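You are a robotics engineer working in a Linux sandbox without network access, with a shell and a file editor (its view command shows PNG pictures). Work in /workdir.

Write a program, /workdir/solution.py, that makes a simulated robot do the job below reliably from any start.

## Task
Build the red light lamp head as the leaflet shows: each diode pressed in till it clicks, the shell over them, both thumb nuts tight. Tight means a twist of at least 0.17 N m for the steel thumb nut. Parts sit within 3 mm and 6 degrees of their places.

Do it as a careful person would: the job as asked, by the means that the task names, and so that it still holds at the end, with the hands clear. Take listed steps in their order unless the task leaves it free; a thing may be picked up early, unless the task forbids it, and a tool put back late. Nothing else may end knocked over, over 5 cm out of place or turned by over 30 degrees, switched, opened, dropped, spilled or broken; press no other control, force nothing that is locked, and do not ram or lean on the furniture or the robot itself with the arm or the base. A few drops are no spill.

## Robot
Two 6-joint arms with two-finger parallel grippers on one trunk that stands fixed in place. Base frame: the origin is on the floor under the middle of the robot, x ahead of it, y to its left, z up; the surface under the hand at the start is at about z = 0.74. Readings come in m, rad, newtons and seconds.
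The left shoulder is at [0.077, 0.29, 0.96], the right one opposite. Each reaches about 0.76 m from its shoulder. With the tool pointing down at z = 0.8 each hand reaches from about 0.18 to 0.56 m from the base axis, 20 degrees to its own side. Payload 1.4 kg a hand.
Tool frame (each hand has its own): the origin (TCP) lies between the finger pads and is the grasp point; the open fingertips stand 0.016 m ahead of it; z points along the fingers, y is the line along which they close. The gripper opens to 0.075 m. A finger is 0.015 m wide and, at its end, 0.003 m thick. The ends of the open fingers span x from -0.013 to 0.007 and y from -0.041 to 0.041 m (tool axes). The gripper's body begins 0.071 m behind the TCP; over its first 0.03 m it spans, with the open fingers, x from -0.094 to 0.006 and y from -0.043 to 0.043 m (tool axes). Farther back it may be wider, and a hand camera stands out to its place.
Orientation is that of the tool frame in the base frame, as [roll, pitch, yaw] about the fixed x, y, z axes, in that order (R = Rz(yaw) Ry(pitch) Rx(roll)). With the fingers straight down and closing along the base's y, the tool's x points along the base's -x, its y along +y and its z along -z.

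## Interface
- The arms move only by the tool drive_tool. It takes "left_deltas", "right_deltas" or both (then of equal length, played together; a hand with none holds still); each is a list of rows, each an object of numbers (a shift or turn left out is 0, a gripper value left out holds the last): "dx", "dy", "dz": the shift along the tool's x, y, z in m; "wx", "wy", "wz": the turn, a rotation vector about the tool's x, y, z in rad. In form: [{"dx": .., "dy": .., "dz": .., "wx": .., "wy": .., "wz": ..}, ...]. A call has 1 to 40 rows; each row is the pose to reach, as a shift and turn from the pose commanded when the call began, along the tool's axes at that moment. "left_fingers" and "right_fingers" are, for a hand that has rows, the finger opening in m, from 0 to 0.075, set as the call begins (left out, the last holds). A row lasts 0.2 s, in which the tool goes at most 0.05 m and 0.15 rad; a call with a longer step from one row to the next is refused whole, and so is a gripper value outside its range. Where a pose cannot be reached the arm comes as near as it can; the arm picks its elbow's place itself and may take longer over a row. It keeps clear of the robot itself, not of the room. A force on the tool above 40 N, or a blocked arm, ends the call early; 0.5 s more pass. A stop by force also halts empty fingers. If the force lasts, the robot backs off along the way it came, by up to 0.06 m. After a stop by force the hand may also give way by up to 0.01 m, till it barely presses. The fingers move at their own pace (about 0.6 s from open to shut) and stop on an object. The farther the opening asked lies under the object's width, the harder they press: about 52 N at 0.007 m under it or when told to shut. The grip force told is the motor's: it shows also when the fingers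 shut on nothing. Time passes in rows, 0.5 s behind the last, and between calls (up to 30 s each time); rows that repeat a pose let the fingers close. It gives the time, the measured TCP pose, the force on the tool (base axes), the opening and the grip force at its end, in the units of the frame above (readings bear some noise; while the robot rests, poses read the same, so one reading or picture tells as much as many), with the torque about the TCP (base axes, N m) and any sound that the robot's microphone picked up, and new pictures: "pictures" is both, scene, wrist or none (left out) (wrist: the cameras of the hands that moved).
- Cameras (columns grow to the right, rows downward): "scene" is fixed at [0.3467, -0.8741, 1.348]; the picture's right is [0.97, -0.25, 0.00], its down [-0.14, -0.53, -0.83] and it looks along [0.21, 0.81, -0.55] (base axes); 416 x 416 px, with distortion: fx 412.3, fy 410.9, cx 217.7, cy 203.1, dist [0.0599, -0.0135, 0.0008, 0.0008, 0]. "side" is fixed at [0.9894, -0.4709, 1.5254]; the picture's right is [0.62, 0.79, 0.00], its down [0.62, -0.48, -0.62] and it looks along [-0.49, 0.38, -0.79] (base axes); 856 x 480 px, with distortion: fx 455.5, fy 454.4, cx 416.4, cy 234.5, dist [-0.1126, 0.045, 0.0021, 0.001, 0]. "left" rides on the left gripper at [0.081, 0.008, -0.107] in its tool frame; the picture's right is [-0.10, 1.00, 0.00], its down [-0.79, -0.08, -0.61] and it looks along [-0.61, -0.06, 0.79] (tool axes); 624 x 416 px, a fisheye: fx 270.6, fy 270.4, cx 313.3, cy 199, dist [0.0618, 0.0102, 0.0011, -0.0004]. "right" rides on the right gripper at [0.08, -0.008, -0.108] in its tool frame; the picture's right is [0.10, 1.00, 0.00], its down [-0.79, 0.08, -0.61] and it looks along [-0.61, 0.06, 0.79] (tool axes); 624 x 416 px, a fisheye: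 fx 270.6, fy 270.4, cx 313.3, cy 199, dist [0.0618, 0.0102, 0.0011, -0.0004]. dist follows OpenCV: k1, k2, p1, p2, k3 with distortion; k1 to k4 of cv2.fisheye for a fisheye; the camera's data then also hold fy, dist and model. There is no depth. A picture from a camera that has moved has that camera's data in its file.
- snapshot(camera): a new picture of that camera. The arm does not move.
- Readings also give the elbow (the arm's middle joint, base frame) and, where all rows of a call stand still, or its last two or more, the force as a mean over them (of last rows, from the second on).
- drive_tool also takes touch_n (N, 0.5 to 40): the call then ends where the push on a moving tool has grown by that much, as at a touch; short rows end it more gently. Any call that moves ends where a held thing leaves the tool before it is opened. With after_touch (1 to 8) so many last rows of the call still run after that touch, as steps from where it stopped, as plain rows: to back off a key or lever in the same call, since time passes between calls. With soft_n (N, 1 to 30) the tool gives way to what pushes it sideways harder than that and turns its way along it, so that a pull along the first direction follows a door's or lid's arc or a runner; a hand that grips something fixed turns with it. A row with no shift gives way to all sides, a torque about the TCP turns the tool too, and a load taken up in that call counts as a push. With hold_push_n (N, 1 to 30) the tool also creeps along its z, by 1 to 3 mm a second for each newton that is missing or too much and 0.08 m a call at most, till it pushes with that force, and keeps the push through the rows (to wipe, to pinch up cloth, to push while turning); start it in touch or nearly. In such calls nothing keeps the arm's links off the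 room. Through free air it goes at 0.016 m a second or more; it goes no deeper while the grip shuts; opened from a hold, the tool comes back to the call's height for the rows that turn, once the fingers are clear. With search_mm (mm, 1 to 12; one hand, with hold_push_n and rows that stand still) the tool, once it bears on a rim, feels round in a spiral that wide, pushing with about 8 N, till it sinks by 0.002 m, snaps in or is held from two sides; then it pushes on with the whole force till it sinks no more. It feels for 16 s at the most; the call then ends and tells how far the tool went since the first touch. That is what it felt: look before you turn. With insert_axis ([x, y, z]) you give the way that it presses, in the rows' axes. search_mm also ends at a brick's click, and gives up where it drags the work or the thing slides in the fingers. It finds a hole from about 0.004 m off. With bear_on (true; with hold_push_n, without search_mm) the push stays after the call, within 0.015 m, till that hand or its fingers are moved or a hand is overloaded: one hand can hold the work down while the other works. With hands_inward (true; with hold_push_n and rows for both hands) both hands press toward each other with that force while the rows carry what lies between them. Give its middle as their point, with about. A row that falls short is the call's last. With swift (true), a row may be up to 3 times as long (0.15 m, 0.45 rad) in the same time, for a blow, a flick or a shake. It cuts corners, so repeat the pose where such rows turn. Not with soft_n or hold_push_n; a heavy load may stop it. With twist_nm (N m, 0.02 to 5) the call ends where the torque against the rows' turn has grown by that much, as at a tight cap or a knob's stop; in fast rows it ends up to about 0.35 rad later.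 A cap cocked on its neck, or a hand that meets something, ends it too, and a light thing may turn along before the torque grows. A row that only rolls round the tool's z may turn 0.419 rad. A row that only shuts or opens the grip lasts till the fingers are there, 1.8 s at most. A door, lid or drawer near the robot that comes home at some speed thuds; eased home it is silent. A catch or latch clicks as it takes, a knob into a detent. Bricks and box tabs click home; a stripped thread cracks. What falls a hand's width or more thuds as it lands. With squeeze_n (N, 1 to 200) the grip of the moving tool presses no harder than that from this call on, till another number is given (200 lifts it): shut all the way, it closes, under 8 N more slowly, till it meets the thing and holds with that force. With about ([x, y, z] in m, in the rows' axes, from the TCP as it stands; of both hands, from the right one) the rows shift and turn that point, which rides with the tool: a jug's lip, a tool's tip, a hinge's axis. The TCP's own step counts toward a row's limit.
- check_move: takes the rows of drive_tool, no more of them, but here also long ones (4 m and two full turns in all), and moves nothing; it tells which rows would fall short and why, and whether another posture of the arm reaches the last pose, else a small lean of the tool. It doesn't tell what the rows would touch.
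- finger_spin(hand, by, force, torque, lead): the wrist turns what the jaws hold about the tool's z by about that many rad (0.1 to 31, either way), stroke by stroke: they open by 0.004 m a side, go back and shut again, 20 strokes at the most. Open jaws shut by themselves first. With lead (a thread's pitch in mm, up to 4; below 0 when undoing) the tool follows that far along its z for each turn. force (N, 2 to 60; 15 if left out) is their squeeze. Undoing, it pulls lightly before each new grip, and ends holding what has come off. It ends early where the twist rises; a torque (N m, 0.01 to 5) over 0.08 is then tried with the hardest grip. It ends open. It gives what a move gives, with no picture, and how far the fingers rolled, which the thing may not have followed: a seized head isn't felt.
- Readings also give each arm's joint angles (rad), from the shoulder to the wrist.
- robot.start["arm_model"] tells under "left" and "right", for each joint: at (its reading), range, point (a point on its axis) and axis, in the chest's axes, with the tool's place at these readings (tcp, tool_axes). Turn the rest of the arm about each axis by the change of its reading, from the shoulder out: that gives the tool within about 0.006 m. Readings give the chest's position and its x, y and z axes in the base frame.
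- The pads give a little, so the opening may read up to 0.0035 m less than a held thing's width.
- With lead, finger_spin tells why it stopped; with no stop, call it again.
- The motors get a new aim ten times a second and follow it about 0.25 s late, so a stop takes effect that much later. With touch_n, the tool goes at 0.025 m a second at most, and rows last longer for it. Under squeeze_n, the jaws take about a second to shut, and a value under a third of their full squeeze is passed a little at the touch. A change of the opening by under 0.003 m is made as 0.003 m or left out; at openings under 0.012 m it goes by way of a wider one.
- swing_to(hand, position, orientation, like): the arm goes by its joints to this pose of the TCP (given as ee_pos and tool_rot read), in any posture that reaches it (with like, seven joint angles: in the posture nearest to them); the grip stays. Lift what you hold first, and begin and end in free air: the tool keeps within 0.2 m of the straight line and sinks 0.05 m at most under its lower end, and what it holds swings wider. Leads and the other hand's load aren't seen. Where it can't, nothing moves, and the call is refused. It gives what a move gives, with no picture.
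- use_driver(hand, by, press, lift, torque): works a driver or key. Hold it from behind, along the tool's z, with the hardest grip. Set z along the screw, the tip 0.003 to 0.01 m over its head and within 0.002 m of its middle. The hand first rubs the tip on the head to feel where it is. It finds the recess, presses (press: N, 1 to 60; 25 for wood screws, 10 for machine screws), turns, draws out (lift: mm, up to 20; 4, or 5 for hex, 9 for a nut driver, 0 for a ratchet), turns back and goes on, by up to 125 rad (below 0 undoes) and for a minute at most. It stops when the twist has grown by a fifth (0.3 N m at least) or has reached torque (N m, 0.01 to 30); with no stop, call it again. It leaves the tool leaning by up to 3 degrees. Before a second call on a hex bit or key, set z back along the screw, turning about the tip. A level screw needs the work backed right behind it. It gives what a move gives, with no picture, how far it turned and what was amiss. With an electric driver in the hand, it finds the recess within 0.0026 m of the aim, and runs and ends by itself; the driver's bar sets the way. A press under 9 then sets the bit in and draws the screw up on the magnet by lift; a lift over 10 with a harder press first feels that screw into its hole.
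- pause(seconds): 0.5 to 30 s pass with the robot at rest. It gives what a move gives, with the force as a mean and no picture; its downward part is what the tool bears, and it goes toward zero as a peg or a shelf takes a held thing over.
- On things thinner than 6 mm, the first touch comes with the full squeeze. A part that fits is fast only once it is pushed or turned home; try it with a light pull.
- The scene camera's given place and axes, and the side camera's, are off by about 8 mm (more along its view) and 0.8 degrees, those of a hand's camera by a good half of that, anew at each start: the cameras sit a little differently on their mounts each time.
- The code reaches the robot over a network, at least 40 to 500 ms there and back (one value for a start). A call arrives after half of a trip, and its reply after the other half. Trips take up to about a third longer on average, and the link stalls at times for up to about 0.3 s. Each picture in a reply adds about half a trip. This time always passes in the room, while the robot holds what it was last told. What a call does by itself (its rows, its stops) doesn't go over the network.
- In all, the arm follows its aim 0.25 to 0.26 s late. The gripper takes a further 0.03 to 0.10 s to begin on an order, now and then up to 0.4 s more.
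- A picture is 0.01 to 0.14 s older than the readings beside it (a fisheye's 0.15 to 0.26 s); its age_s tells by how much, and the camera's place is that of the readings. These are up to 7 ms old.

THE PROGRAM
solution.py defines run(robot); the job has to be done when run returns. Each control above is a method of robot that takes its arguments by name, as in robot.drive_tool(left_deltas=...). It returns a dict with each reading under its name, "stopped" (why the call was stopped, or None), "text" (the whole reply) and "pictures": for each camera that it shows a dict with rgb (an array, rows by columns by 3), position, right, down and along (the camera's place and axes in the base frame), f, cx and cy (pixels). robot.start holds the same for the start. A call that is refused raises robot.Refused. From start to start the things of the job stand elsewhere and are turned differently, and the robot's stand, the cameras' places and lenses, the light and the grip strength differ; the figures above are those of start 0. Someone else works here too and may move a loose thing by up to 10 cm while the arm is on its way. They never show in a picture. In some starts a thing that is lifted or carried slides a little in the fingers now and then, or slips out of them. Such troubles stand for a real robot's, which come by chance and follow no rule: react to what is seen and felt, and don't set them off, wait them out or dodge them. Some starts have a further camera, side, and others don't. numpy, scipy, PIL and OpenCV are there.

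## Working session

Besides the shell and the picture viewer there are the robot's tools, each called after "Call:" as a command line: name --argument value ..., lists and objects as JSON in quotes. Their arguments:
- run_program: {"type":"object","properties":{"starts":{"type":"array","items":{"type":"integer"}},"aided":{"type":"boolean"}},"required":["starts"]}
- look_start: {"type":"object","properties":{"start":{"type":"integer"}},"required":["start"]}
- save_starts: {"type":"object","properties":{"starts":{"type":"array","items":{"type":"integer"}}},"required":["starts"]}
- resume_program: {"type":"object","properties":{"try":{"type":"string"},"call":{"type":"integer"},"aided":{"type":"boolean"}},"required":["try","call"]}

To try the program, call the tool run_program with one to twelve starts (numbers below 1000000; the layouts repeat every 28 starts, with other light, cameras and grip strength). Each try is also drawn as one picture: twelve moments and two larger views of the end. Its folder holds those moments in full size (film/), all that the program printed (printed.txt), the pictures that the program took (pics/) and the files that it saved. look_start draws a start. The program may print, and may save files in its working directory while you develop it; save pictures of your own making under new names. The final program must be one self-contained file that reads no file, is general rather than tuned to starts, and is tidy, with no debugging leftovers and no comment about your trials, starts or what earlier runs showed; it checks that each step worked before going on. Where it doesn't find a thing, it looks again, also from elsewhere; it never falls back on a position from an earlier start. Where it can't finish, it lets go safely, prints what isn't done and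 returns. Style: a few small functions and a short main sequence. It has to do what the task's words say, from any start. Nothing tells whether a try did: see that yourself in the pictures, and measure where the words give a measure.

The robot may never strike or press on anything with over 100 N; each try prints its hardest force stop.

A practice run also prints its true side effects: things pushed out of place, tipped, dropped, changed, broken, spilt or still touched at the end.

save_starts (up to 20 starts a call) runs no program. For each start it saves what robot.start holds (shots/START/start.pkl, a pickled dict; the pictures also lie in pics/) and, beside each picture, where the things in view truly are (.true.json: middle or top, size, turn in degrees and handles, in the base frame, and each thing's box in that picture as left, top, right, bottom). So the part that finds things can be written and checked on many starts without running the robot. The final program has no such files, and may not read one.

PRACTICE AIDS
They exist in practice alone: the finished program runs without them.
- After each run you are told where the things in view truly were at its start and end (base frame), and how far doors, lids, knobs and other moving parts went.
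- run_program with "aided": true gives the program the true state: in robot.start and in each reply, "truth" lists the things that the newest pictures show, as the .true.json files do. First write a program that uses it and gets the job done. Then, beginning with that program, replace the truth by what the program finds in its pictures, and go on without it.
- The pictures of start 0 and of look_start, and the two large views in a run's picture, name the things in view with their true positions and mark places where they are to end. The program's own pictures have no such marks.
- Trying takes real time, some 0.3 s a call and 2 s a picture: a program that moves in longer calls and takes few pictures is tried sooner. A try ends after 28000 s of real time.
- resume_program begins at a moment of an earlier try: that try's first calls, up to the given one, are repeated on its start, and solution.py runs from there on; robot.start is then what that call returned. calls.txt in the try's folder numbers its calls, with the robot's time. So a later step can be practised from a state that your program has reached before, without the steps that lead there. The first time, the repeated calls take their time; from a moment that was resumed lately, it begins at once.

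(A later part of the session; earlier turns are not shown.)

```bash
cd /workdir/dev; cat diodev.py room.py main.py
```

```text
from fit import *

# ---------------------------------------------------------------- diodes in pictures

# A diode's frame lies in the middle of its length, with z from the pin to the lens.
HEAD = np.concatenate([circle(24, r * MM, z * MM) for z, r in ((-5.4, 7.85), (8.2, 7.85), (10.2, 6.7), (11.8, 4.3), (12.5, 1))])
BALL = np.concatenate([circle(16, np.cos(a), np.sin(a)) for a in np.linspace(-1.4, 1.4, 9)]) * 0.009
HEAD_MIDDLE, HALF_LENGTH, RADIUS = 0.003, 0.0125, 0.008
SHADES = {'red': lambda rgb: (rgb[..., 0] - 1.6 * rgb[..., 1]) / 1.5, 'black': lambda rgb: -(rgb[..., 0] + rgb[..., 1]) / 2}


def diode_pose(head, axis):
    """The pose of a diode with the middle of its head at a point."""
    x = unit(np.cross(axis, [0.01, 0.02, 1]))
    return pose(head - axis * HEAD_MIDDLE, np.stack([x, np.cross(axis, x), axis], -1))


def head_parts(colour):
    return [(HEAD, SHADES[colour], 40)]


def pin_evidence(views, T):
    """Above zero where gold shows at the pin's place, below where the pin should be in plain view and is not."""
    pin = apply(T, np.r_[circle(6, 1.5 * MM, -8 * MM), circle(6, 1.2 * MM, -10.5 * MM)])
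    votes = []
    for view in views:
        rgb, seen = view.map(pin)
        gold = np.clip(((rgb[:, 1] - rgb[:, 2]) / (rgb.sum(1) + 30) - 0.12) * 20, -0.5, 1)
        sight = unit(view.eye - T[:3, 3]) @ T[:3, 2]
        votes.append(np.mean(gold * seen) * (sight < 0.6))
    return np.mean(votes)


def diode_starts(head, uneven):
    """The ways in which a diode may rest, with what is free in each."""
    starts = [(diode_pose(head, UP), UPRIGHT), (diode_pose(head, -UP), UPRIGHT)]
    if not uneven:
        return starts + [(diode_pose(np.r_[head[:2], TABLE + RADIUS], axis), LEVEL) for axis in circle(12)]
    return starts + [(diode_pose(head, axis), FREE) for axis in np.r_[circle(12), circle(8, 0.6, 0.8), circle(8, 0.8, -0.6)]]


def fit_diode(views, head, colour, uneven):
    """How well the diode whose head is near a point matches the views, and its pose."""
    def fitted(T, free, spans, slides):
        match, T, slides = fit_outline(views, head_parts(colour), T, free, spans, slides)
        return match + 0.2 * pin_evidence(views, T) + 0.03 * (free is UPRIGHT), T, free, slides

    _, ball, slides = fit_outline(views, [(BALL, SHADES[colour], 40)], pose(head), UPRIGHT, (6, 5, 4))
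    rough = sorted((fitted(T, free, (3, 2), slides) for T, free in diode_starts(ball[:3, 3], uneven)), key=lambda f: -f[0])
    match, T = max((fitted(T, free, (2, 1.5, 1.5, 1), slides) for _, T, free, slides in rough[:5]), key=lambda f: f[0])[:2]
    return match, diode_pose(apply(T, UP * HEAD_MIDDLE), UP if T[2, 2] > np.cos(rad(12)) else T[:3, 2])


def disc(radius):
    return cv2.getStructuringElement(cv2.MORPH_ELLIPSE, (2 * radius + 1,) * 2)


def peaks(score, least, apart):
    """Indices of the highest places of a map, best first, none within some cells of a better one."""
    score, found = score.copy(), []
    while score.max() > least and len(found) < 40:
        found.append(np.unravel_index(score.argmax(), score.shape))
        cv2.circle(score, tuple(map(int, found[-1][::-1])), apart, 0, -1)
    return found


def can_rest(P, things):
    """Whether the head of a diode at rest can be at these points: low over the table, or on the sink's board."""
    sink = of_kind(things, 'sink')[0]
    on_board = (abs(apply(inv(sink.T), P)[..., :2]) < BOARD_HALF + 0.003).all(-1)
    return abs(P[..., 2] - TABLE - 0.016 - 0.024 * on_board) < 0.016


def spot_diodes(views, around, reach, things):
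    """The places and colours of the dark or red lumps of a diode's size that the views show."""
    scores, reds, planes = [], [], [plane(on_table(*around), z, reach, 2 * MM) for z in (0.008, 0.013, 0.018, 0.022, 0.036, 0.042)]
    for P in planes:
        lumps, red, count = 0, 0, 0
        for view in views:
            rgb, seen = view.map(P)
            redness = np.clip((rgb[..., 0] - 1.8 * rgb[..., 1]) / 40, 0, 1)
            dark = cv2.medianBlur(0.5 * redness - np.log(rgb[..., 1] + 10), 3)
            lump = cv2.morphologyEx(dark, cv2.MORPH_OPEN, disc(2)) - cv2.morphologyEx(np.where(seen, dark, -5), cv2.MORPH_OPEN, disc(7))
            weight = cv2.erode(seen.astype(np.float32), disc(3)) * np.clip((0.4 - norm(P - view.eye)) / 0.1, 0, 1) * (unit(view.eye - P)[..., 2] > 0.45)
            lumps, red, count = lumps + np.clip(lump, 0, 1) * weight, red + redness * weight, count + weight
        scores.append(cv2.GaussianBlur(lumps / (count + 0.2), (0, 0), 1.5) * can_rest(P, things))
        reds.append(cv2.GaussianBlur(red / (count + 0.01), (0, 0), 1.5))
    level = np.argmax(scores, 0)
    spots = [(planes[level[k]][k], 'red' if reds[level[k]][k] > 0.3 else 'black') for k in peaks(np.max(scores, 0), 0.33, 7)]
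    others = of_kind(things, 'sink', 'shell', 'nut')
    return [(p, colour) for p, colour in spots if 0.18 < p[0] < LEAFLET_X and all(t.distance(p[None]) > 0.005 for t in others)]


def find_diodes(views, around, reach, things):
    """The loose diodes that the views show within reach of a place."""
    found, rests = [], of_kind(things, 'tray', 'dish', 'sink')
    for p, colour in spot_diodes(views, around, reach, things):
        showing = [view for view in views if view.map(p + circle(4, 0.008))[1].all() and norm(view.eye - p) < 0.4]
        if showing:
            found.append((*fit_diode(showing, p, colour, any(t.distance(p[None]) < 0.02 for t in rests)), colour, len(showing)))
    diodes = []
    for match, T, colour, count in sorted(found, key=lambda f: -f[0] - 0.1 * min(f[3], 3)):
        head = apply(T, UP * HEAD_MIDDLE)
        if match > 0.55 and can_rest(head, things) and all(t.distance(head[None]) > 0.004 for t in diodes + of_kind(things, 'sink')):
            diodes.append(Thing('diode', T, colour))
            diodes[-1].match = match  #dbg
    return diodes
from sinkv import *

# ---------------------------------------------------------------- the things and the hand as solids

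# Each solid in mm: middle (x, y), half length, half width, corner radius, foot, top, wall (0: full).
SOLIDS = {'sink': [(0, 0, 95, 28, 0, 0, 27.5, 0), (-78, 0, 8, 8, 8, 0, 54, 0), (78, 0, 8, 8, 8, 0, 54, 0)],
          'tray': [(0, 0, 110, 65, 14, 0, 12.5, 2.5), (0, 0, 110, 65, 14, 0, 4, 0), (0, 0, 89, 43, 0, 0, 13, 0)],
          'dish': [(0, 0, 115, 85, 14, 0, 12, 2.5), (0, 0, 115, 85, 14, 0, 4, 0)],
          'shell': [(0, 0, 95, 28, 0, -7, 7, 0)],
          'nut': [(0, 0, 12.3, 12.3, 12.3, -7, 7, 0)],
          'diode': [(0, 0, 8, 8, 8, -5.5, 12, 0), (0, 0, 3.5, 3.5, 3.5, -12.5, 0, 0)]}
LEAFLET_X, BEAM_X, BEAM_TOP, ARM_FOOT = 0.67, 0.172, 0.88, (0.057, 0.29)
TIP, OPEN = 0.016, 0.075
# A finger's sections in mm: z, where it ends toward -x, and its thickness. Toward +x it ends at FINGER_BACK.
FINGER = np.array([(16, -4.7, 2.7), (13, -7.4, 3.2), (9, -11, 4), (4, -15.6, 4.8), (-2, -21, 6), (-8, -26.5, 7),
                   (-20, -37, 12.5), (-34, -50, 18.5), (-47, -62, 24), (-61, -75, 26)]) * MM
FINGER_BACK = 0.0065
BODY = np.array([(x, y, z) for x, z in [(-50, -55), (-64, -54), (-79, -54), (-93, -53), (-93, -68), (-94, -84), (-94, -100)]
                 for y in np.linspace(-45, 45, 9)] + [(x, y, z) for x, z in [(88, -88), (110, -125)] for y in (-25, 0, 25)]) * MM


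def finger_points(opening):
    return np.array([(x, s * (opening / 2 + y), z) for z, end, thick in FINGER for x in np.linspace(end, FINGER_BACK, 5)
                     for y in (0, thick) for s in (-1, 1)])


def hand_points(opening):
    return np.r_[finger_points(opening), BODY]


def hand_outlines(opening):
    """The outlines of the fingers and of the gripper's body as the hand's camera sees them."""
    finger = np.array([(FINGER_BACK, thick, z) for z, _, thick in FINGER] + [(end, 0, z) for z, end, _ in FINGER[::-1]]
                      + [(FINGER_BACK, 0, TIP)]) + [0, opening / 2, 0]
    half = max(0.044, opening / 2 + 0.026)
    return [finger, finger * [1, -1, 1], np.c_[[FINGER_BACK] * 4, [-half, half, half, -half], [-0.06, -0.06, -0.14, -0.14]]]


class Thing:
    """A thing at the pose T. Once planned: its pose in the hand, the width held, and the hand's tilt at which it is upright."""

    def __init__(self, kind, T, colour=None):
        self.kind, self.T, self.colour, self.solids, self.tries = kind, T, colour, list(SOLIDS[kind]), 0
        self.grasp = self.width = self.tilt = None

    @property
    def at(self):
        return self.T[:3, 3]

    def distance(self, P):
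        x, y, z = (apply(inv(self.T), P) / MM).T
        nearest = np.inf
        for x0, y0, length, width, radius, foot, top, wall in self.solids:
            a, b = abs(x - x0) - length + radius, abs(y - y0) - width + radius
            a = np.hypot(np.maximum(a, 0), np.maximum(b, 0)) + np.minimum(np.maximum(a, b), 0) - radius
            a, b = abs(a + wall / 2) - wall / 2 if wall else a, np.maximum(z - top, foot - z)
            nearest = np.minimum(nearest, np.hypot(np.maximum(a, 0), np.maximum(b, 0)) + np.minimum(np.maximum(a, b), 0))
        return nearest * MM

    def corners(self, count=24):
        """Points round the foot and the top of its solids, in its own frame."""
        around = circle(count) @ turn(np.pi / count)
        return np.concatenate([np.sign(around) * [length - radius, width - radius, 0] + around * radius + [x, y, z]
                               for x, y, length, width, radius, foot, top, _ in self.solids for z in (foot, top)]) * MM


def of_kind(things, *kinds):
    return [t for t in things if t.kind in kinds]


def clearance(things, poses, points, enough=0.03):
    """How near the points, carried by each of the poses, come to the table, the leaflet, the robot and the things."""
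    P = apply(poses, points)
    x, y, z = np.moveaxis(P, -1, 0)
    robot = np.minimum(np.maximum(x - BEAM_X, z - BEAM_TOP), np.hypot(x - ARM_FOOT[0], abs(y) - ARM_FOOT[1]) - 0.08)
    gaps = np.minimum(np.minimum(z - TABLE, LEAFLET_X + 0.25 * (z - TABLE) - x), robot)
    for thing in things:
        low, high = (f(apply(thing.T, thing.corners(8)), 0) for f in (np.min, np.max))
        near = (P[..., 2] < high[2] + enough) & (abs(P[..., :2] - (low + high)[:2] / 2) < (high - low)[:2] / 2 + enough).all(-1)
        gaps[near] = np.minimum(gaps[near], thing.distance(P[near]))
    return np.minimum(gaps.min(-1), enough)
from nuts import *

# ---------------------------------------------------------------- the job

def withdraw(arm):
    """Lowers whatever the hand still holds till it rests, lets go, and takes the hand clear."""
    if holds(arm):
        arm.move(shifted(arm.T, UP * (TABLE + TIP - arm.T[2, 3])), pace=0.004, touch_n=3)
        let_go(arm, arm.held.width + 0.016)
    if not arm.parked:
        arm.rise(0.03)
        arm.park()


def run(robot):
    np.random.seed(0)
    sink = Sink()
    things = [sink]
    left, right = Arm(robot, 'left', things), Arm(robot, 'right', things)
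    left.other, right.other = right, left
    try:
        prepare(robot, left, right, sink)
        fit_diodes(left, right, sink)
        keep(left, right, sink, 'diodes')  #dbg
        fit_the_shell(left, right, sink)
        keep(left, right, sink, 'shell')  #dbg
        fit_nuts(left, right, sink)
    except (Stuck, robot.Refused) as reason:
        print('Not done: %s. Still to fit: %d diodes, %d shell, %d nuts.' % (reason, len(SOCKETS) - len(sink.filled), not sink.covered, len(STUDS) - sink.tight))
    finally:  #dbg
        dump(S=sink.T, models=(left.model.x, right.model.x), kept=KEPT)  #dbg
    withdraw(left)
    withdraw(right)
```

```bash
cd /workdir/dev; cat arm.py handle.py
```

```text
from model import *

# ---------------------------------------------------------------- moving and looking

class Arm:
    """One arm, moved and read in true poses, among the known things."""

    def __init__(self, robot, side, things):
        self.robot, self.side, self.things, self.model = robot, side, things, ArmModel(robot.start, side)
        self.chain, self.other, self.parked, self.held, self.clicks = self.model.chain, None, False, None, 0
        self.q = self.chain.solve(read_pose(robot.start, side))[0]
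        self.note(robot.start)
        self.aim = self.read

    def note(self, reply):
        self.reply, self.read = reply, read_pose(reply, self.side)
        motors = self.chain.solve(self.read)[0]
        self.q = np.clip(self.q, motors - self.model.PLAY, motors + self.model.PLAY)
        self.opening, self.clicks = reply[self.side + '_opening'], self.clicks + ('snap' in reply['text'])
        self.torque = reply[self.side + '_moment'][2]
        self.force, self.moment = np.array(reply[self.side + '_ft_force']), np.array(reply[self.side + '_moment'])  #dbg
        trace(self, reply)  #dbg
        return reply

    @property
    def T(self):
        return self.model.tool(self.q)

    def drive(self, aims, fingers=None, pace=0.04, **options):
        """Sends poses in the motors' own terms, with further rows between those that lie far apart."""
        if fingers is not None:
            options[self.side + '_fingers'] = float(np.clip(fingers, 0, OPEN))
        way = []
        for start, goal in zip([self.aim] + aims, aims):
            step = untwist(inv(start) @ goal)
            n = int(max(norm(step[:3]) / pace, norm(step[3:]) / 0.135)) + 1
            way += [start @ twist(step * k / n) for k in range(1, n + 1)]
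        for rows in (way[k:k + 40] for k in range(0, len(way), 40)):
            options[self.side + '_deltas'] = [dict(zip(('dx', 'dy', 'dz', 'wx', 'wy', 'wz'), untwist(inv(self.aim) @ T).tolist())) for T in rows]
            reply, self.aim = self.note(self.robot.drive_tool(**options)), rows[-1]
            if reply['stopped'] or 'hold_push_n' in options:
                self.aim = self.read
                break
        return reply

    def follow(self, poses, **options):
        return self.drive([self.chain.fk(self.model.joints(T)) for T in poses], **options)

    def move(self, T, pace=0.015, **options):
        return self.follow([T, T], pace=pace, **options)

    def push(self, force, **options):
        """Presses downward, and keeps pressing."""
        return self.drive([self.aim] * 7, hold_push_n=force, **options)

    def rise(self, height, **options):
        return self.drive([shifted(self.aim, UP * height)] * 2, pace=0.008, **options)

    def catch_up(self):
        """In free air, draws what is known of the commanded pose toward the readings; tells whether it was far off."""
        lag = untwist(inv(self.aim) @ self.read)
        far = norm(lag[:3]) > 0.006 or norm(lag[3:]) > 0.02
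        self.aim = self.aim @ twist(lag * (1 if far else 0.25))
        return far

    def arch(self, goal):
        """Poses on the way by the joints to a goal, with the shoulder or the elbow lifted enough to pass the things."""
        start, points, s = self.chain.solve(self.aim)[0], hand_points(self.opening), np.linspace(0, 1, 25)
        points = np.r_[points, apply(self.held.grasp, self.held.corners(8))] if self.held else points
        true = lambda q: self.model.tool(np.clip(q, *self.chain.range.T))
        ways = []
        for lift, joint in [(0, 1), *((lift, joint) for lift in (0.05, 0.1, 0.17, 0.27, 0.4) for joint in (1, 2))]:
            way = start + np.outer(s, goal - start) - np.outer(abs(np.sin(np.pi * s)) ** 0.7, np.eye(6)[joint] * lift)
            gaps = clearance(self.things, np.array([true(q) for q in way]), points)
            spare = (gaps - np.minimum(0.024, np.minimum(gaps[0] + 0.08 * s, gaps[-1] + 0.08 * (1 - s)))).min()
            ways.append((-spare, len(ways), way))
            if spare > -0.002:
                break
        if min(ways)[0] > 0.008: say('   tight way', min(ways)[:2])  #dbg
        return np.clip(min(ways)[2], *self.chain.range.T)

    def travel(self, T, **options):
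        """Goes to a pose in free air, with the other arm out of the way."""
        self.other.park()
        self.parked = False
        self.swing(T, **options)

    def park(self):
        if not self.parked:
            self.swing(pose([0.22, 0.43 * self.chain.sign, 0.95], facing(0)))
            self.parked = True

    def swing(self, T, **options):
        """Goes to a pose in an arch, and once more if the arm ends elsewhere."""
        self.catch_up()
        for _ in range(2):
            way = self.arch(self.model.joints(T))
            poses = [self.chain.fk(q) for q in way]
            steps = np.array([untwist(inv(a) @ b) for a, b in zip(poses, poses[1:])])
            rows = np.r_[0, np.cumsum(np.maximum(norm(steps[:, :3]) / 0.03, norm(steps[:, 3:]) / 0.12) + 0.01)]
            at = np.r_[np.linspace(0, rows[-1], int(rows[-1]) + 2)[1:], rows[-1]]
            self.drive([self.chain.fk(q) for q in np.transpose([np.interp(at, rows, q) for q in way.T])], **options)
            if self.reply['stopped']:
                self.rise(0.05)
            elif not self.catch_up():
                break
            say('   travel missed', (self.T[:3, 3] - T[:3, 3]) * 1e3, T[:3, 3] * 1e3, np.degrees(way[-1]))  #dbg

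    def settle(self, T, within=0.0007, tries=5):
        """Works off what the joints' friction leaves of the way to T."""
        for _ in range(tries):
            miss = T[:3, 3] - self.T[:3, 3]
            if norm(miss) < within:
                break
            self.drive([shifted(self.aim, 0.5 * np.clip(miss, -0.004, 0.004))])

    def grip(self, opening, **options):
        return self.drive([self.aim] * 3, opening, **options)

    def look(self):
        reply = self.robot.snapshot(camera=self.side)
        view = View(reply['pictures'][self.side])
        view.q, view.T = self.q, self.T @ self.model.mount()
        view.hide(apply(inv(self.model.mount()), P) for P in hand_outlines(self.opening))
        trace_view(view, reply, self)  #dbg
        return view

    def outward(self, P):
        """The heading from the shoulder to points."""
        return np.arctan2(P[..., 1] - self.chain.base[1], P[..., 0] - self.chain.base[0])

    def rate(self, poses, points, wanted, without=()):
        """A cost of each pose, for nearness to the joints' limits and for less than the wanted clearance."""
        room, cost = self.model.room(poses), np.full(len(poses), np.inf)
        reached = room > 0.03
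        gaps = clearance([t for t in self.things if t not in without], poses[reached], points, wanted)
        cost[reached] = np.where(gaps > wanted / 8, 4 * (1 - gaps / wanted) ** 2, np.inf)
        return cost + 4 * np.maximum(0.25 - room, 0) + 9 * self.model.doubt(poses)

    def choose(self, poses, cost, further):
        """The index of the pose that costs least, or None; further rates some of them, given by their indices."""
        cost = cost + 0.12 * abs(self.chain.solve(poses)[0] - self.q).max(-1) + np.random.uniform(0, 0.1, len(poses))
        order = np.argsort(np.where(self.model.room(poses) > 0.03, cost, np.inf))
        best = np.inf, -1
        for some in (order[k:k + 300] for k in range(0, len(order), 300)):
            if cost[some[0]] >= best[0]:
                break
            best = min(best, *zip(cost[some] + further(some), some))
        self.cost = best[0]  #dbg
        return best[1] if np.isfinite(best[0]) else None

    def look_at(self, points, earlier=(), near=0.15):
        """A picture that adds as much as may be to what the earlier ones show of the points, from about so near."""
        points, count = np.reshape(points, (-1, 3)), 2500
        heading, tilt, x, z = np.random.uniform([-np.pi, -0.5, -0.5, 0.85], [np.pi, 0.75, -0.1, 1.6], (count, 4)).T
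        R, eye = facing(heading, tilt), self.model.mount()[:3, 3]
        sight = eye + unit(np.stack([x - 0.15, 0 * x, 1 + 0 * x], -1)) * (z * near)[:, None]
        poses = pose(points[np.random.randint(len(points), size=count)] - np.einsum('nij,nj->ni', R, sight), R)
        cameras, lens = poses @ self.model.mount(), self.model.lens
        lens.hide(apply(inv(self.model.mount()), P) for P in hand_outlines(OPEN + 0.002) + hand_outlines(OPEN - 0.025))
        away = cameras[:, None, :3, 3] - points
        gain = lens.shows(lens.lens(apply(inv(cameras), points))) * worth(away, near)
        for view in earlier:
            alike = np.clip(np.sum(unit(away) * unit(view.eye - points), -1), 0.5, 1)
            gain *= 1 - view.shows(view.pixels(points)) * np.sqrt(worth(view.eye - points, near)) * 0.95 * alike
        cost = 4 - 4 * gain.sum(1) / (gain.sum(1).max() + 1e-9) + 12 * self.model.doubt(poses)
        k = self.choose(poses, cost, lambda k: self.rate(poses[k], hand_points(OPEN), 0.03))
        if k is None:
            raise Stuck('the hand finds no place to look from')
        self.travel(poses[k], fingers=OPEN)
        return self.look()

    def survey(self, points, count, near):
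        views = []
        for _ in range(count):
            views.append(self.look_at(points, views, near))
        return views


def worth(away, near):
    """How good a look at a point is from a camera that lies so far away from it."""
    return np.minimum(near / norm(away), 1) ** 1.5 * np.clip((unit(away)[..., 2] - 0.4) * 4, 0, 1)
from calib import *
from partsv import *

# ---------------------------------------------------------------- taking and setting down

def holds(arm):
    """Whether the fingers still close on the held thing; if not, the hand counts as empty."""
    if arm.held and abs(arm.opening + 0.0012 - arm.held.width) > 0.003:
        say('   LOST', arm.held.kind, arm.opening)  #dbg
        arm.held = None
    return bool(arm.held)


def let_go(arm, opening):
    arm.grip(opening)
    arm.held = None
    arm.rise(0.035)


def take(arm, thing, opening, squeeze, sighted):
    """Takes a thing by its planned grasp, and tells whether it came along; sighted gives its pose anew from a last picture."""
    arm.travel(shifted(thing.T @ inv(thing.grasp), UP * 0.028), fingers=opening)
    seen = sighted(arm.look())
    if seen is None:
        say('   not there')  #dbg
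        return False
    goal = seen @ inv(thing.grasp)
    arm.move(shifted(goal, UP * 0.018))
    arm.settle(shifted(goal, UP * 0.018), 0.001, 3)
    if not arm.move(goal, pace=0.004, touch_n=5)['stopped']:
        arm.settle(goal, tries=3)
    say('   take: seen shift', (seen - thing.T)[:3, 3] * 1e3, 'miss', untwist(inv(goal) @ arm.T) * [1e3, 1e3, 1e3, 57, 57, 57], 'F', arm.force)  #dbg
    if arm.T[2, 3] - goal[2, 3] < 0.003:
        arm.held, thing.grasp = thing, pose((inv(arm.T) @ seen)[:3, 3] * [1, 0, 1], thing.grasp[:3, :3])
        arm.grip(0, squeeze_n=squeeze)
    if not holds(arm):
        let_go(arm, opening)
        return False
    arm.things.remove(thing)
    arm.rise(0.03)
    return holds(arm)


def set_down(arm, goal):
    """Lowers the held thing till it rests, with the hand at about the goal, and lets go; tells whether it was still held."""
    thing = arm.held
    arm.travel(shifted(goal, UP * 0.02))
    if not holds(arm):
        return False
    arm.move(shifted(goal, UP * 0.006), pace=0.008)
    arm.move(shifted(goal, UP * -0.008), pace=0.0015, touch_n=2)
    say('   down: miss', untwist(inv(goal) @ arm.T) * [1e3, 1e3, 1e3, 57, 57, 57], 'dz %.1f' % ((arm.T - goal)[2, 3] * 1e3), 'F', arm.force)  #dbg
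    thing.T = arm.T @ thing.grasp
    arm.things.append(thing)
    let_go(arm, thing.width + 0.016)
    return True


# ---------------------------------------------------------------- step 2: look round, and draw the sink near to both hands

def nearer_arm(arm, p, favour):
    """Of the calibrated arms the one that stands nearer to a point; this one wins unless it is farther by the favour."""
    return min(arm, arm.other, key=lambda a: norm((p - a.chain.base)[:2]) - favour * (a is arm) + (not a.model.sightings))


def resight_sink(view, sink):
    """Brings the sink's place up to date, and gives its pose just as this view shows it, or None."""
    empty = [k for k in range(len(SOCKETS)) if k not in sink.filled]
    found = empty and track_sink(view, sink.T, empty, (0.01, 0.01, 0.002, 0.004, 0.004, 0.05), 0)
    match, T = (1, found[0]) if found else track(view, sink.parts, sink.T)
    sink.match = match  #dbg
    if match > 0.48:
        sink.T = on_table(*T[:2, 3], yaw_of(T))
        return pose(T[:3, 3], sink.T[:3, :3])


def search_sink(view, sink, reach):
    """Like resight_sink, for a sink that may have moved by so much."""
    seen, known = resight_sink(view, sink), sink.T
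    if seen is None:
        feature, z = (white, BOARD_TOP + 2 * SHELL_HALF) if sink.covered else (green, BOARD_TOP)
        sink.T = nearer_twin(find_rectangle([view], feature, BOARD_HALF, z, sink.at[:2], (reach, reach))[1], known)
        seen = resight_sink(view, sink)
        sink.T = known if seen is None else sink.T
    return seen


def refind_sink(arm, sink):
    """Looks for the sink where it was and round about, till it shows."""
    views = []
    for k in range(6):
        views.append(arm.look_at(sink.at + circle(12, 0.05 + 0.02 * k, BOARD_TOP), views, 0.2 + 0.015 * k))
        if search_sink(views[-1], sink, 0.15) is not None:
            return True
        say('   sink not seen %.2f' % sink.match)  #dbg
    raise Stuck('the heat sink was lost from sight')


def survey(arm, sink, alone=False):
    """Looks over the whole table with both hands, or over its middle with this one alone, and finds all loose things anew."""
    views, things = [], arm.things
    for hand in [arm] if alone else [arm, arm.other]:
        across = np.arange(-0.3, 0.21, 0.04) if alone else np.arange(0, 0.47, 0.04) * hand.chain.sign - 0.09
        views += hand.survey(np.stack(grid(np.arange(0.22, 0.66, 0.04), across, [TABLE + 0.01]), -1), 6, 0.25)
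    if all(resight_sink(view, sink) is None for view in sorted(views, key=lambda view: norm(view.eye - sink.at))[:4]):
        refind_sink(nearer_arm(hand, sink.at, 0.1), sink)
    things[:] = [sink] + (find_tray(views, 'tray', (0.5, 0.1)) or of_kind(things, 'tray')) + (find_tray(views, 'dish', (0.5, -0.33)) or of_kind(things, 'dish'))
    things += [] if sink.covered else find_shell(views)
    things += find_nuts(views, (0.42, -0.09), (0.25, 0.48), things)
    things += find_diodes(views, (0.42, -0.09), (0.25, 0.48), things) if len(sink.filled) < len(SOCKETS) else []
    say('survey t=%.0f' % hand.reply['clock'], [(d.colour[0], *(d.at * 1e3).round().astype(int).tolist(), round(float(d.match), 2)) for d in of_kind(things, 'diode')])  #dbg


def long_grasps(top, depths):
    """Poses in the hand of the sink or the shell, held across its width so deep under its top, and a cost for each."""
    side, tilt, depth, along = grid((0, np.pi), rad(np.arange(-10, 41, 5)), depths, (-0.012, -0.006, 0, 0.006, 0.012))
    R = facing(side, tilt)
    return inv(pose(np.stack([along, 0 * along, top - depth], -1) - R @ [0, 0, TIP], R)), abs(tilt) + 40 * abs(along)


def bench_cost(left, right, places):
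    """A cost for how well both hands work on the sink at these places."""
    cost = 8 * norm(places[:, :2, 3] - [0.32, -0.06]) + np.sin(yaw_of(places) - rad(40)) ** 2
    for arm, points in ((left, SOCKETS[[0, 1, 6, 7]]), (right, STUDS)):
        for p in apply(places, points + UP * 0.02).swapaxes(0, 1):
            cost += 5 * np.maximum(0.45 - arm.model.room(pose(p, facing(arm.outward(p)))), 0) + 30 * np.maximum(BEAM_X + 0.085 - p[:, 0], 0)
    return cost


def free_places(things, half):
    """Places on the near part of the table for a flat thing of this half size, and a cost for what lies close by."""
    places = on_table(*grid(np.arange(0.26, 0.43, 0.02), np.arange(-0.3, 0.1, 0.02), rad(np.arange(-180, 180, 10))))
    gaps = clearance([Thing(t.kind, shifted(t.T, UP * 0.03)) for t in things], places, plane(pose(), 0.038, half, 0.014).reshape(-1, 3))
    return places[gaps > 0.008], 3 * (1 - gaps[gaps > 0.008] / 0.03) ** 2


def draw_sink_near(left, right, sink):
    """Carries the sink to the bench, where both hands reach it from above."""
    for _ in range(6):
        refind_sink(nearer_arm(right, sink.at, 0.1), sink)
        places, cost = free_places([t for t in right.things if t is not sink], BOARD_HALF)
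        cost += bench_cost(left, right, places)
        if bench_cost(left, right, sink.T[None]) < cost.min() + 0.5:
            say('bench', sink.at * 1e3, np.degrees(yaw_of(sink.T)), cost.min())  #dbg
            return
        arm = nearer_arm(right, sink.at, 0.03)
        good, (grasps, awkward) = np.argsort(cost)[:150], long_grasps(BOARD_TOP, (0.013, 0.018))
        poses = sink.T @ inv(grasps)
        onward = lambda k: [min(cost[good] - cost.min() + arm.rate(places[good] @ inv(g), hand_points(OPEN)[::5], 0.004, [sink])) for g in grasps[k]]
        k = arm.choose(poses, awkward, lambda k: arm.rate(poses[k], hand_points(OPEN), 0.005) + onward(k))
        sink.grasp, sink.width = None if k is None else grasps[k], 2 * BOARD_HALF[1]
        if k is not None and take(arm, sink, OPEN, 35, lambda view: resight_sink(view, sink)):
            poses = places @ inv(sink.grasp)
            k = arm.choose(poses, cost, lambda k: arm.rate(poses[k], hand_points(OPEN), 0.004))
            set_down(arm, shifted(arm.T, -UP * 0.025) if k is None else poses[k])
            sink.T = on_table(*(arm.T @ sink.grasp)[:2, 3], yaw_of(arm.T @ sink.grasp))
        arm.things += [sink] * (sink not in arm.things)
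    raise Stuck('the heat sink could not be drawn near')


def prepare(robot, left, right, sink):
    """Calibrates the arms, draws the sink near and finds the parts."""
    TAG[0] = 'cal'  #dbg
    calibrate_arms((left, right), sink, lambda: spot_sink(robot, (left, right), sink))
    TAG[0] = 'sink'  #dbg
    survey(nearer_arm(right, sink.at, 0.03), sink, alone=True)
    draw_sink_near(left, right, sink)
    TAG[0] = 'recal'  #dbg
    calibrate_arms((right, left), sink, lambda: refind_sink(nearer_arm(right, sink.at, 0.1), sink))
    TAG[0] = 'survey'  #dbg
    survey(left, sink)
```

```bash
cd /workdir/dev; cat nuts.py shell.py xlog.py a28.py
```

```text
from shell import *

# ---------------------------------------------------------------- step 5: the thumb nuts

# A nut drops onto its stud till the thread takes, so far above its seat; it then runs freely for most of that.
THREAD, PITCH, FREE_RUN = 0.005, 0.0008, 34
# The twist that a nut has to withstand, with a margin over the 0.17 N m asked for.
TIGHT = 0.23
NUT_SEAT, NUT_IN_HAND, NUT_OPENING = BOARD_TOP + 2 * SHELL_HALF + NUT_HALF, 0.0155, 2 * NUT_RADIUS + 0.014


def roll_range(arm, sink, p):
    """The first and last heading of the widest clockwise turn that the upright hand can make at a point."""
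    headings = arm.outward(p) + np.arange(2.3, -2.3, -0.05)
    blocked = np.flatnonzero(np.r_[True, arm.rate(pose(p, facing(headings)), BODY, 0.015, [sink]) > 0.5, True])
    k = np.diff(blocked).argmax()
    if blocked[k + 1] - blocked[k] < 20:
        raise Stuck('the hand cannot turn a nut where the lamp stands')
    return headings[blocked[k]], headings[blocked[k + 1] - 2]


def heading_near(arm, like):
    """The upright hand's heading, within half a turn of a given one."""
    return like + np.angle(np.exp(1j * (yaw_of(arm.T) + np.pi - like)))


def roll(arm, p, first, last, **options):
    """Turns the upright hand about a point from one heading to another; gives how far it got clockwise."""
    arm.follow(pose(p, facing(np.r_[np.linspace(first, last, int(abs(last - first) / 0.13) + 2)[1:], last])), **options)
    return first - heading_near(arm, (first + last) / 2)


class Nut:
    """A nut on its stud: which arm has turned it how far, and the twists that the wrist read while it ran freely."""

    def __init__(self, sink, stud):
        self.sink, self.stud, self.arm, self.turned, self.idle = sink, stud, None, 0, []

    @property
    def middle(self):
        return self.stud * [1, 1, 0] + UP * (NUT_SEAT + max(THREAD - self.turned * PITCH / (2 * np.pi), 0))


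def start_nut(arm, nut):
    """Drops the upright nut in the hand onto its stud and turns it till the thread takes; tells whether it went on."""
    nut.arm, nut.turned, nut.idle = arm, 0, []
    first, last = roll_range(arm, nut.sink, apply(nut.sink.T, nut.middle) + UP * NUT_IN_HAND)
    home = hover(arm, nut.sink, nut.middle, first)
    if home is None:
        return False
    arm.push(7, search_mm=4)
    say('   dropped', (arm.T - home)[:3, 3] * 1e3, arm.force)  #dbg
    if arm.T[2, 3] - home[2, 3] > 0.004 or not holds(arm):
        arm.rise(0.03)
        return False
    nut.turned = roll(arm, arm.T[:3, 3], first, last, hold_push_n=5)
    say('   first turn %.1f' % nut.turned, (arm.T - home)[:3, 3] * 1e3, arm.force, arm.moment * 100)  #dbg
    release_nut(arm)
    return True


def release_nut(arm):
    arm.push(1.5)
    arm.drive([shifted(arm.aim, UP * 0.002)] * 3, NUT_OPENING)
    arm.held = None
    arm.rise(0.012)
    arm.catch_up()


def turn_back(arm, sink, grip):
    """Turns the open hand back above a point of the lamp; gives that point as a picture shows it, and the range of the turn."""
    for _ in range(5):
        p = apply(sink.T, grip)
        first, last = roll_range(arm, sink, p)
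        if norm(arm.T[:3, 3] - p - UP * 0.014) > 0.015:
            arm.travel(pose(p + UP * 0.03, facing(first)), fingers=NUT_OPENING)
        roll(arm, p + UP * 0.014, heading_near(arm, (first + last) / 2), first)
        arm.catch_up()
        S = search_sink(arm.look(), sink, 0.12)
        if S is not None and norm(apply(S, grip) - p) < 0.01:
            return apply(S, grip), first, last
        say('   no lamp %.2f' % sink.match)  #dbg
        arm.rise(0.03)
        refind_sink(arm, sink)
    return p, first, last


def grip_nut(arm, nut):
    """Grips a nut on its stud with the wrist turned back; gives the hand's place and the range of its turn, or None."""
    for _ in range(3):
        p, first, last = turn_back(arm, nut.sink, nut.middle + UP * NUT_IN_HAND)
        say('   regrip t=%.0f match %.2f yaw %.1f' % (arm.reply['clock'], nut.sink.match, np.degrees(yaw_of(nut.sink.T))), p * 1e3, truth_of('sink', 'nut', p))  #dbg
        T = pose(p, facing(first))
        arm.follow([pose(np.r_[p[:2], arm.T[2, 3]], T[:3, :3]), shifted(T, UP * 0.012), T, T], pace=0.005)
        arm.settle(T, tries=2)
        arm.grip(0)
        if abs(arm.opening + 0.0012 - 2 * NUT_RADIUS) < 0.003:
            return p, first, last
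        say('   bad grip', arm.opening)  #dbg
        release_nut(arm)


def run_down(arm, nut):
    """Turns a started nut in long light strokes to just above its seat; tells whether it stayed on its stud."""
    for _ in range(40):
        grip = grip_nut(arm, nut)
        if not grip:
            return False
        p, first, last = grip
        nut.turned += roll(arm, p, first, max(last, first + nut.turned - FREE_RUN), hold_push_n=4)
        nut.idle.append(arm.torque)
        say('   stroke to %.1f' % nut.turned, (arm.T[:3, 3] - p) * 1e3, arm.force, 'Mz %.2f' % arm.torque)  #dbg
        release_nut(arm)
        if nut.turned > FREE_RUN - 0.5:
            return True
    raise Stuck('a nut could not be turned')


def twist_on(arm, nut, p, heading, last):
    """Turns the gripped nut by small steps, bearing down so that the lamp stays; yields the twist against each step."""
    resisted = 0
    arm.push(14)
    while heading - 0.2 > last and resisted < 6 and arm.T[2, 3] > p[2] - 0.005 and not arm.reply['stopped']:
        turned = roll(arm, np.r_[p[:2], arm.T[2, 3]], heading, heading - 0.2, hold_push_n=14 + resisted)
        felt = arm.torque - np.median(nut.idle)
        heading, nut.turned, resisted = heading - turned, nut.turned + turned, resisted + (felt > TIGHT / 2)
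        say('   step %.2f turned %.1f twist %.2f' % (turned, nut.turned, felt), (arm.T[:3, 3] - p) * 1e3, arm.force, 'open %.1f' % (arm.opening * 1e3))  #dbg
        yield felt


def tighten(arm, nut):
    """Turns a nut on till it has withstood the twist twice; tells whether it did."""
    withstood = 0
    for _ in range(20):
        grip = grip_nut(arm, nut)
        if not grip:
            return False
        for felt in twist_on(arm, nut, *grip):
            withstood += felt > TIGHT
            if withstood == 2:
                break
        release_nut(arm)
        if withstood == 2:
            if VIEWS[-1].truth: arm.look(); say('   tight', truth_of('sink', 'nut', grip[0]))  #dbg
            arm.rise(0.03)
            return True
    raise Stuck('a nut did not get tight')


def fit_nuts(left, right, sink):
    """Fits both nuts, and goes over the first again since the second may have eased it."""
    nuts = [Nut(sink, stud) for stud in STUDS]
    for nut in nuts:
        TAG[0] = 'nut%d' % (nut.stud[0] > 0)  #dbg
        draw_sink_near(left, right, sink)
        fit_part(left, right, sink, 'nut', 'steel', lambda arm: start_nut(arm, nut) and run_down(arm, nut) and tighten(arm, nut))
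        sink.add_nut(nut.stud)
        say('DONE nut', 'real %.0f' % (time.time() - T0))  #dbg
    draw_sink_near(left, right, sink)
    if not tighten(nuts[0].arm, nuts[0]):
        raise Stuck('the first nut could not be checked again')
from diodes import *

# ---------------------------------------------------------------- step 4: the shell

def seat_poses(sink, grasp):
    """The hand's poses at which the shell, held by this grasp, is home either way round."""
    return sink.T @ SHELL_SEAT @ pose(R=turn([0, np.pi])) @ inv(grasp)


def take_shell(arm, sink):
    """Looks closely at the loose shell and takes it across its width; tells whether it came along."""
    for shell in of_kind(arm.things, 'shell'):
        match, T = fit_shell(arm.survey(apply(shell.T, shell.corners(4)), 2, 0.2), shell.T)
        say('   shell %.2f' % match, T[:3, 3] * 1e3, T[:3, 2] * 57, np.degrees(yaw_of(T)))  #dbg
        shell.T = pose(T[:3, 3], turn(yaw_of(T))) if T[2, 2] > np.cos(rad(3)) else T
        grasps, awkward = long_grasps(SHELL_HALF, (0.006, 0.008, 0.01))
        grasps, awkward = np.r_[grasps, grasps], np.r_[awkward, awkward + 1] + 100 * np.tile(grasps[:, 2, 3], 2)
        openings, poses = np.repeat([0.072, 0.064], len(grasps) // 2), shell.T @ inv(grasps)
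        further = lambda k: [arm.rate(poses[[i]], hand_points(openings[i]), 0.003, [shell])[0]
                             + arm.rate(seat_poses(sink, grasps[i]), BODY, 0.02).min() for i in k]
        k = arm.choose(poses, awkward, further) if match > 0.45 else None

        def sighted(view):
            match, T = track(view, PARTS['shell'], shell.T)
            say('   shell last look %.2f' % match)  #dbg
            return T if match > 0.45 else None

        if k is not None:
            say('   plan', grasps[k][:3, 3] * 1e3, 'tilt %.0f' % np.degrees(np.arcsin(-poses[k][2, 0])), openings[k], arm.cost)  #dbg
            shell.grasp, shell.width = grasps[k], 2 * BOARD_HALF[1]
            return take(arm, shell, openings[k], 30, sighted)
    return False


def aim_shell(arm, sink):
    """Holds the shell beside the sink and sees both in one picture; gives the hand's pose for putting it home, or None."""
    shell, homes = arm.held, seat_poses(sink, arm.held.grasp)
    way, side = (a.astype(int) for a in grid((0, 1), (-1, 1)))
    poses = shifted(homes[way], UP * 0.04 + np.outer(side, sink.T[:3, 1]) * 0.09)
    points = np.r_[BODY, apply(shell.grasp, shell.corners(4))]
    k = arm.choose(poses, 0 * way, lambda k: arm.rate(poses[k], points, 0.015) + arm.rate(homes[way[k]], BODY, 0.02))
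    if k is None:
        return None
    arm.travel(poses[k])
    view = arm.look()
    match, T = fit_shell([view], arm.T @ shell.grasp)
    say('   in hand %.2f' % match, untwist(inv(arm.T @ shell.grasp) @ T) * [1e3, 1e3, 1e3, 57, 57, 57])  #dbg
    shell.grasp = inv(arm.T) @ T if match > 0.45 else shell.grasp
    view.free *= cv2.fillPoly(np.ones_like(view.free), [outline(view, apply(T, shell.corners(4) * 1.05), 80)[1].astype(np.int32)], 0)
    S = search_sink(view, sink, 0.12)
    say('   sink beside %.2f' % sink.match)  #dbg
    return None if S is None else shifted(seat_poses(sink, shell.grasp)[way[k]], S[:3, 3] - sink.at)


def lower_shell(arm, home):
    """Feels the held shell onto the studs and over the diodes, and lets go if it went all the way."""
    arm.move(shifted(home, UP * 0.04), pace=0.01)
    arm.move(shifted(home, UP * 0.031), pace=0.004)
    arm.settle(shifted(home, UP * 0.031), 0.0005)
    check_shell(arm)  #dbg
    down = (-UP @ arm.T[:3, :3]).tolist()
    for _ in range(2):
        if holds(arm) and arm.T[2, 3] - home[2, 3] > 0.003:
            arm.push(10, search_mm=4, insert_axis=down)
            say('   lowered', (arm.T - home)[:3, 3] * 1e3, arm.force)  #dbg
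    if holds(arm) and arm.T[2, 3] - home[2, 3] < 0.003:
        arm.push(1.5)
        let_go(arm, 0.07)
        return True
    arm.rise(home[2, 3] + 0.045 - arm.T[2, 3])
    return False


def shell_is_home(arm, sink):
    """Whether the shell shows level on the board, with the diodes in its holes."""
    seat = sink.T @ SHELL_SEAT
    match, T = fit_shell(arm.survey(apply(seat, SOCKETS * [1.5, 1.5, 0]), 2, 0.17), seat, 'lamp')
    say('   home? %.2f' % match, untwist(inv(seat) @ T) * [1e3, 1e3, 1e3, 57, 57, 57])  #dbg
    return match > 0.5 and abs(T[2, 3] - seat[2, 3]) < 0.003 and T[2, 2] > np.cos(rad(2.5))


def lay_shell_down(arm):
    places, cost = free_places(arm.things, BOARD_HALF + [0, 0.014])
    poses = shifted(places, UP * SHELL_HALF) @ inv(arm.held.grasp)
    k = arm.choose(poses, cost, lambda k: arm.rate(poses[k], hand_points(OPEN), 0.003))
    if k is None:
        raise Stuck('no free place was found for the shell')
    set_down(arm, poses[k])


def fit_the_shell(left, right, sink):
    TAG[0] = 'shell'  #dbg
    for attempt in range(6):
        if attempt:
            survey(left, sink)
        draw_sink_near(left, right, sink)
        for _ in range(4 * take_shell(right, sink)):
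            home = aim_shell(right, sink)
            if home is None or not holds(right) or lower_shell(right, home) or not holds(right):
                break
        if holds(right):
            lay_shell_down(right)
        elif not of_kind(right.things, 'shell') and shell_is_home(right, sink):
            sink.add_shell()
            say('DONE shell', 'real %.0f' % (time.time() - T0))  #dbg
            return
    raise Stuck('the shell could not be put over the diodes')
import pickle, time
np.set_printoptions(precision=1, suppress=True, linewidth=200)
LOG, VIEWS, TAG, T0 = [], [], [''], time.time()


def say(*a):
    print(*a, file=open('notes.txt', 'a'))


def trace(arm, r):
    LOG.append(dict(side=arm.side, tag=TAG[0], aim=getattr(arm, 'aim', None), T=arm.T, q=arm.q, force=arm.force, opening=arm.opening, clock=r['clock'], moment=arm.moment))
    extra = [l for l in r['text'].split('\n') if not l.startswith(('left_', 'right_', 'chest', 'clock', 'taken')) and 'joints allow' not in l]
    extra = [l for l in extra if 'as much as was asked' not in l and not l.startswith('stops so far')]
    if extra: say('   [t=%.1f %s]' % (r['clock'], TAG[0]), [l.split('; the commanded')[0] for l in extra])


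def trace_view(view, r, arm):
    view.truth, view.tag, view.n, view.tool, view.q, view.side, view.opening = r.get('truth'), TAG[0], len(VIEWS), arm.T, arm.q, arm.side, arm.opening
    view.clock, view.mount = LOG[-1]['clock'], arm.model.mount()
    view.image = cv2.imencode('.png', view.rgb.astype(np.uint8))[1]
    kept = View.__new__(View)
    kept.__dict__.update(view.__dict__, rgb=None, free=None)
    VIEWS.append(kept)


def dump(**kw):
    V = [v.__dict__ for v in VIEWS]
    pickle.dump((LOG, V, kw), open('log.pkl', 'wb'))


def nearest_truth(view, name, p):
    ts = [t for t in (view.truth or []) if t['name'].endswith(name)]
    return min(ts, key=lambda t: norm(np.array(t['centre']) - p)) if ts else None


def check(view, d):
    t = nearest_truth(view, d.kind, d.at)
    say('%s t=%.0f v%d %s' % (TAG[0], view.clock, view.n, d.colour), d.at * 1e3, 'tilt %.0f az %.0f m %.2f tries %d' % (np.degrees(np.arccos(d.T[2, 2])), np.degrees(np.arctan2(d.T[1, 2], d.T[0, 2])), getattr(d, 'match', 0), d.tries), t and ('true', ((d.at - t['centre']) * 1e3).round(1).tolist(), t['tilt']) or '')


def check_hover(arm, sink, point, goal):
    out = ['   hover miss', untwist(inv(goal) @ arm.T) * [1e3, 1e3, 1e3, 57, 57, 57]]
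    if VIEWS[-1].truth:
        v = arm.look(); t, s = nearest_truth(v, arm.held.kind, arm.T[:3, 3]), nearest_truth(v, 'sink', sink.at)
        if t and s: out += ['true offset', (t['centre'] - apply(nearer_twin(on_table(*s['centre'][:2], rad(s['yaw'])), sink.T), point)) * 1e3, t['tilt']]
    say(*out)


def truth_of(a, b, p):
    return [(t['centre'], t['yaw'], t['tilt']) for t in (nearest_truth(VIEWS[-1], a, p), nearest_truth(VIEWS[-1], b, p)) if t]


def check_shell(arm):
    if VIEWS[-1].truth:
        arm.look(); say('   over', truth_of('sink', 'shell', arm.T[:3, 3]))


KEPT = {}


def keep(left, right, sink, name):
    KEPT[name] = dict(clock=max(left.reply['clock'], right.reply['clock']), sink=sink.T.tolist(), filled=list(sink.filled), covered=sink.covered,
                      things=[(t.kind, t.T.tolist(), t.colour) for t in left.things if t is not sink],
                      arms=[dict(x=a.model.x.tolist(), aim=a.aim.tolist(), q=a.q.tolist(), parked=a.parked) for a in (left, right)])
# offline planning over the layouts: how stretched are the best grasps?
import builtins; builtins.say=lambda *a:0; builtins.trace=lambda *a:0
import pickle, json, glob, sys
from nuts import *
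np.set_printoptions(precision=0, suppress=True, linewidth=200)
class R: start=pickle.load(open('/workdir/shots/0/start.pkl','rb'))
def truth(s):
    tr={}
    for f in glob.glob('/workdir/shots/%d/pics/*.true.json'%s):
        j=json.load(open(f)); j=j if isinstance(j,list) else j['things']
        for t in j: tr[t['name'],tuple(t['centre'])]=t
    return list(tr.values())
def world(s):
    tr=truth(s); get=lambda n:[t for t in tr if t['name'].endswith(n)]
    sink=Sink(); t=get('sink')[0]; sink.T=on_table(*t['centre'][:2],rad(t['yaw']))
    t=get('diode tray')[0]; tray=Thing('tray',on_table(*t['centre'][:2],rad(t['yaw']+90)))
    t=get('shell tray')[0]; dish=Thing('dish',on_table(*t['centre'][:2],rad(t['yaw']+90)))
    t=get('lamp shell')[0]; things=[sink,tray,dish,Thing('shell',pose(t['centre'],turn(rad(t['yaw']))))]
    things+=[Thing('nut',pose(t['centre']),'steel') for t in get('nut')]
    for t in get('diode'):
        c=np.array(t['centre']); l=apply(inv(tray.T),c); inside=(abs(l[:2])<[.11,.065]).all(); a=rad(t['tilt'])
        out=np.array([np.sign(l[0]),0,0]) if abs(l[0])-.089>abs(l[1])-.043 else np.array([0,np.sign(l[1]),0])
        h=unit(np.r_[np.random.randn(2),0]) if not inside else (out if t['tilt']<60 or c[2]>.754 else np.cross(out,UP)*np.random.choice([-1,1]))
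        ax=h*np.sin(a)+UP*np.cos(a)
        things.append(Thing('diode',diode_pose(c+ax*HEAD_MIDDLE,ax),t['name'].split()[0]))
    return things
if __name__=='__main__':
  np.random.seed(1)
  for s in map(int,sys.argv[1:]):
    things=world(s); sink=things[0]; left,right=Arm(R,'left',things),Arm(R,'right',things); left.other,right.other=right,left
    for a in (left,right): a.model.sightings=[1]
    grasps,awk=long_grasps(BOARD_TOP,(.013,.018)); arm=nearer_arm(right,sink.at,.03); poses=sink.T@inv(grasps)
    k=arm.choose(poses,awk,lambda k:arm.rate(poses[k],hand_points(OPEN),.005)); el=lambda a,T:np.degrees(a.chain.solve(T)[0][2])
    out=['sink %s %.0f'%(arm.side[0],el(arm,poses[k])) if k is not None else 'sink NONE']
    sink.T=on_table(.3,-.04,rad(60))
    sh=things[3]; grasps,awk=long_grasps(SHELL_HALF,(.006,.008,.01)); poses=sh.T@inv(grasps)
    k=right.choose(poses,awk,lambda k:right.rate(poses[k],hand_points(.072),.003,[sh])); out+=['shell %.0f'%el(right,poses[k]) if k is not None else 'shell NONE']
    things.remove(sh)
    for t in of_kind(things,'diode','nut'):
        arm=nearer_arm(left if t.kind=='diode' else right,t.at,.12); tilt=np.degrees(np.arccos(t.T[2,2]))
        if plan_grasp(arm,t):
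            e=el(arm,t.T@inv(t.grasp)); out.append('%s%s%.0f'%(t.kind[0],'!' if e<58 else '',e)+('(%s %s t%.0f c%.1f)'%(arm.side[0],t.at[:2]*1e3,tilt,arm.cost) if e<58 or arm.cost>9 else ''))
        else: out.append('NONE(%s %s t%.0f)'%(arm.side[0],t.at*1e3,tilt))
    print(s,*out,flush=True)
```

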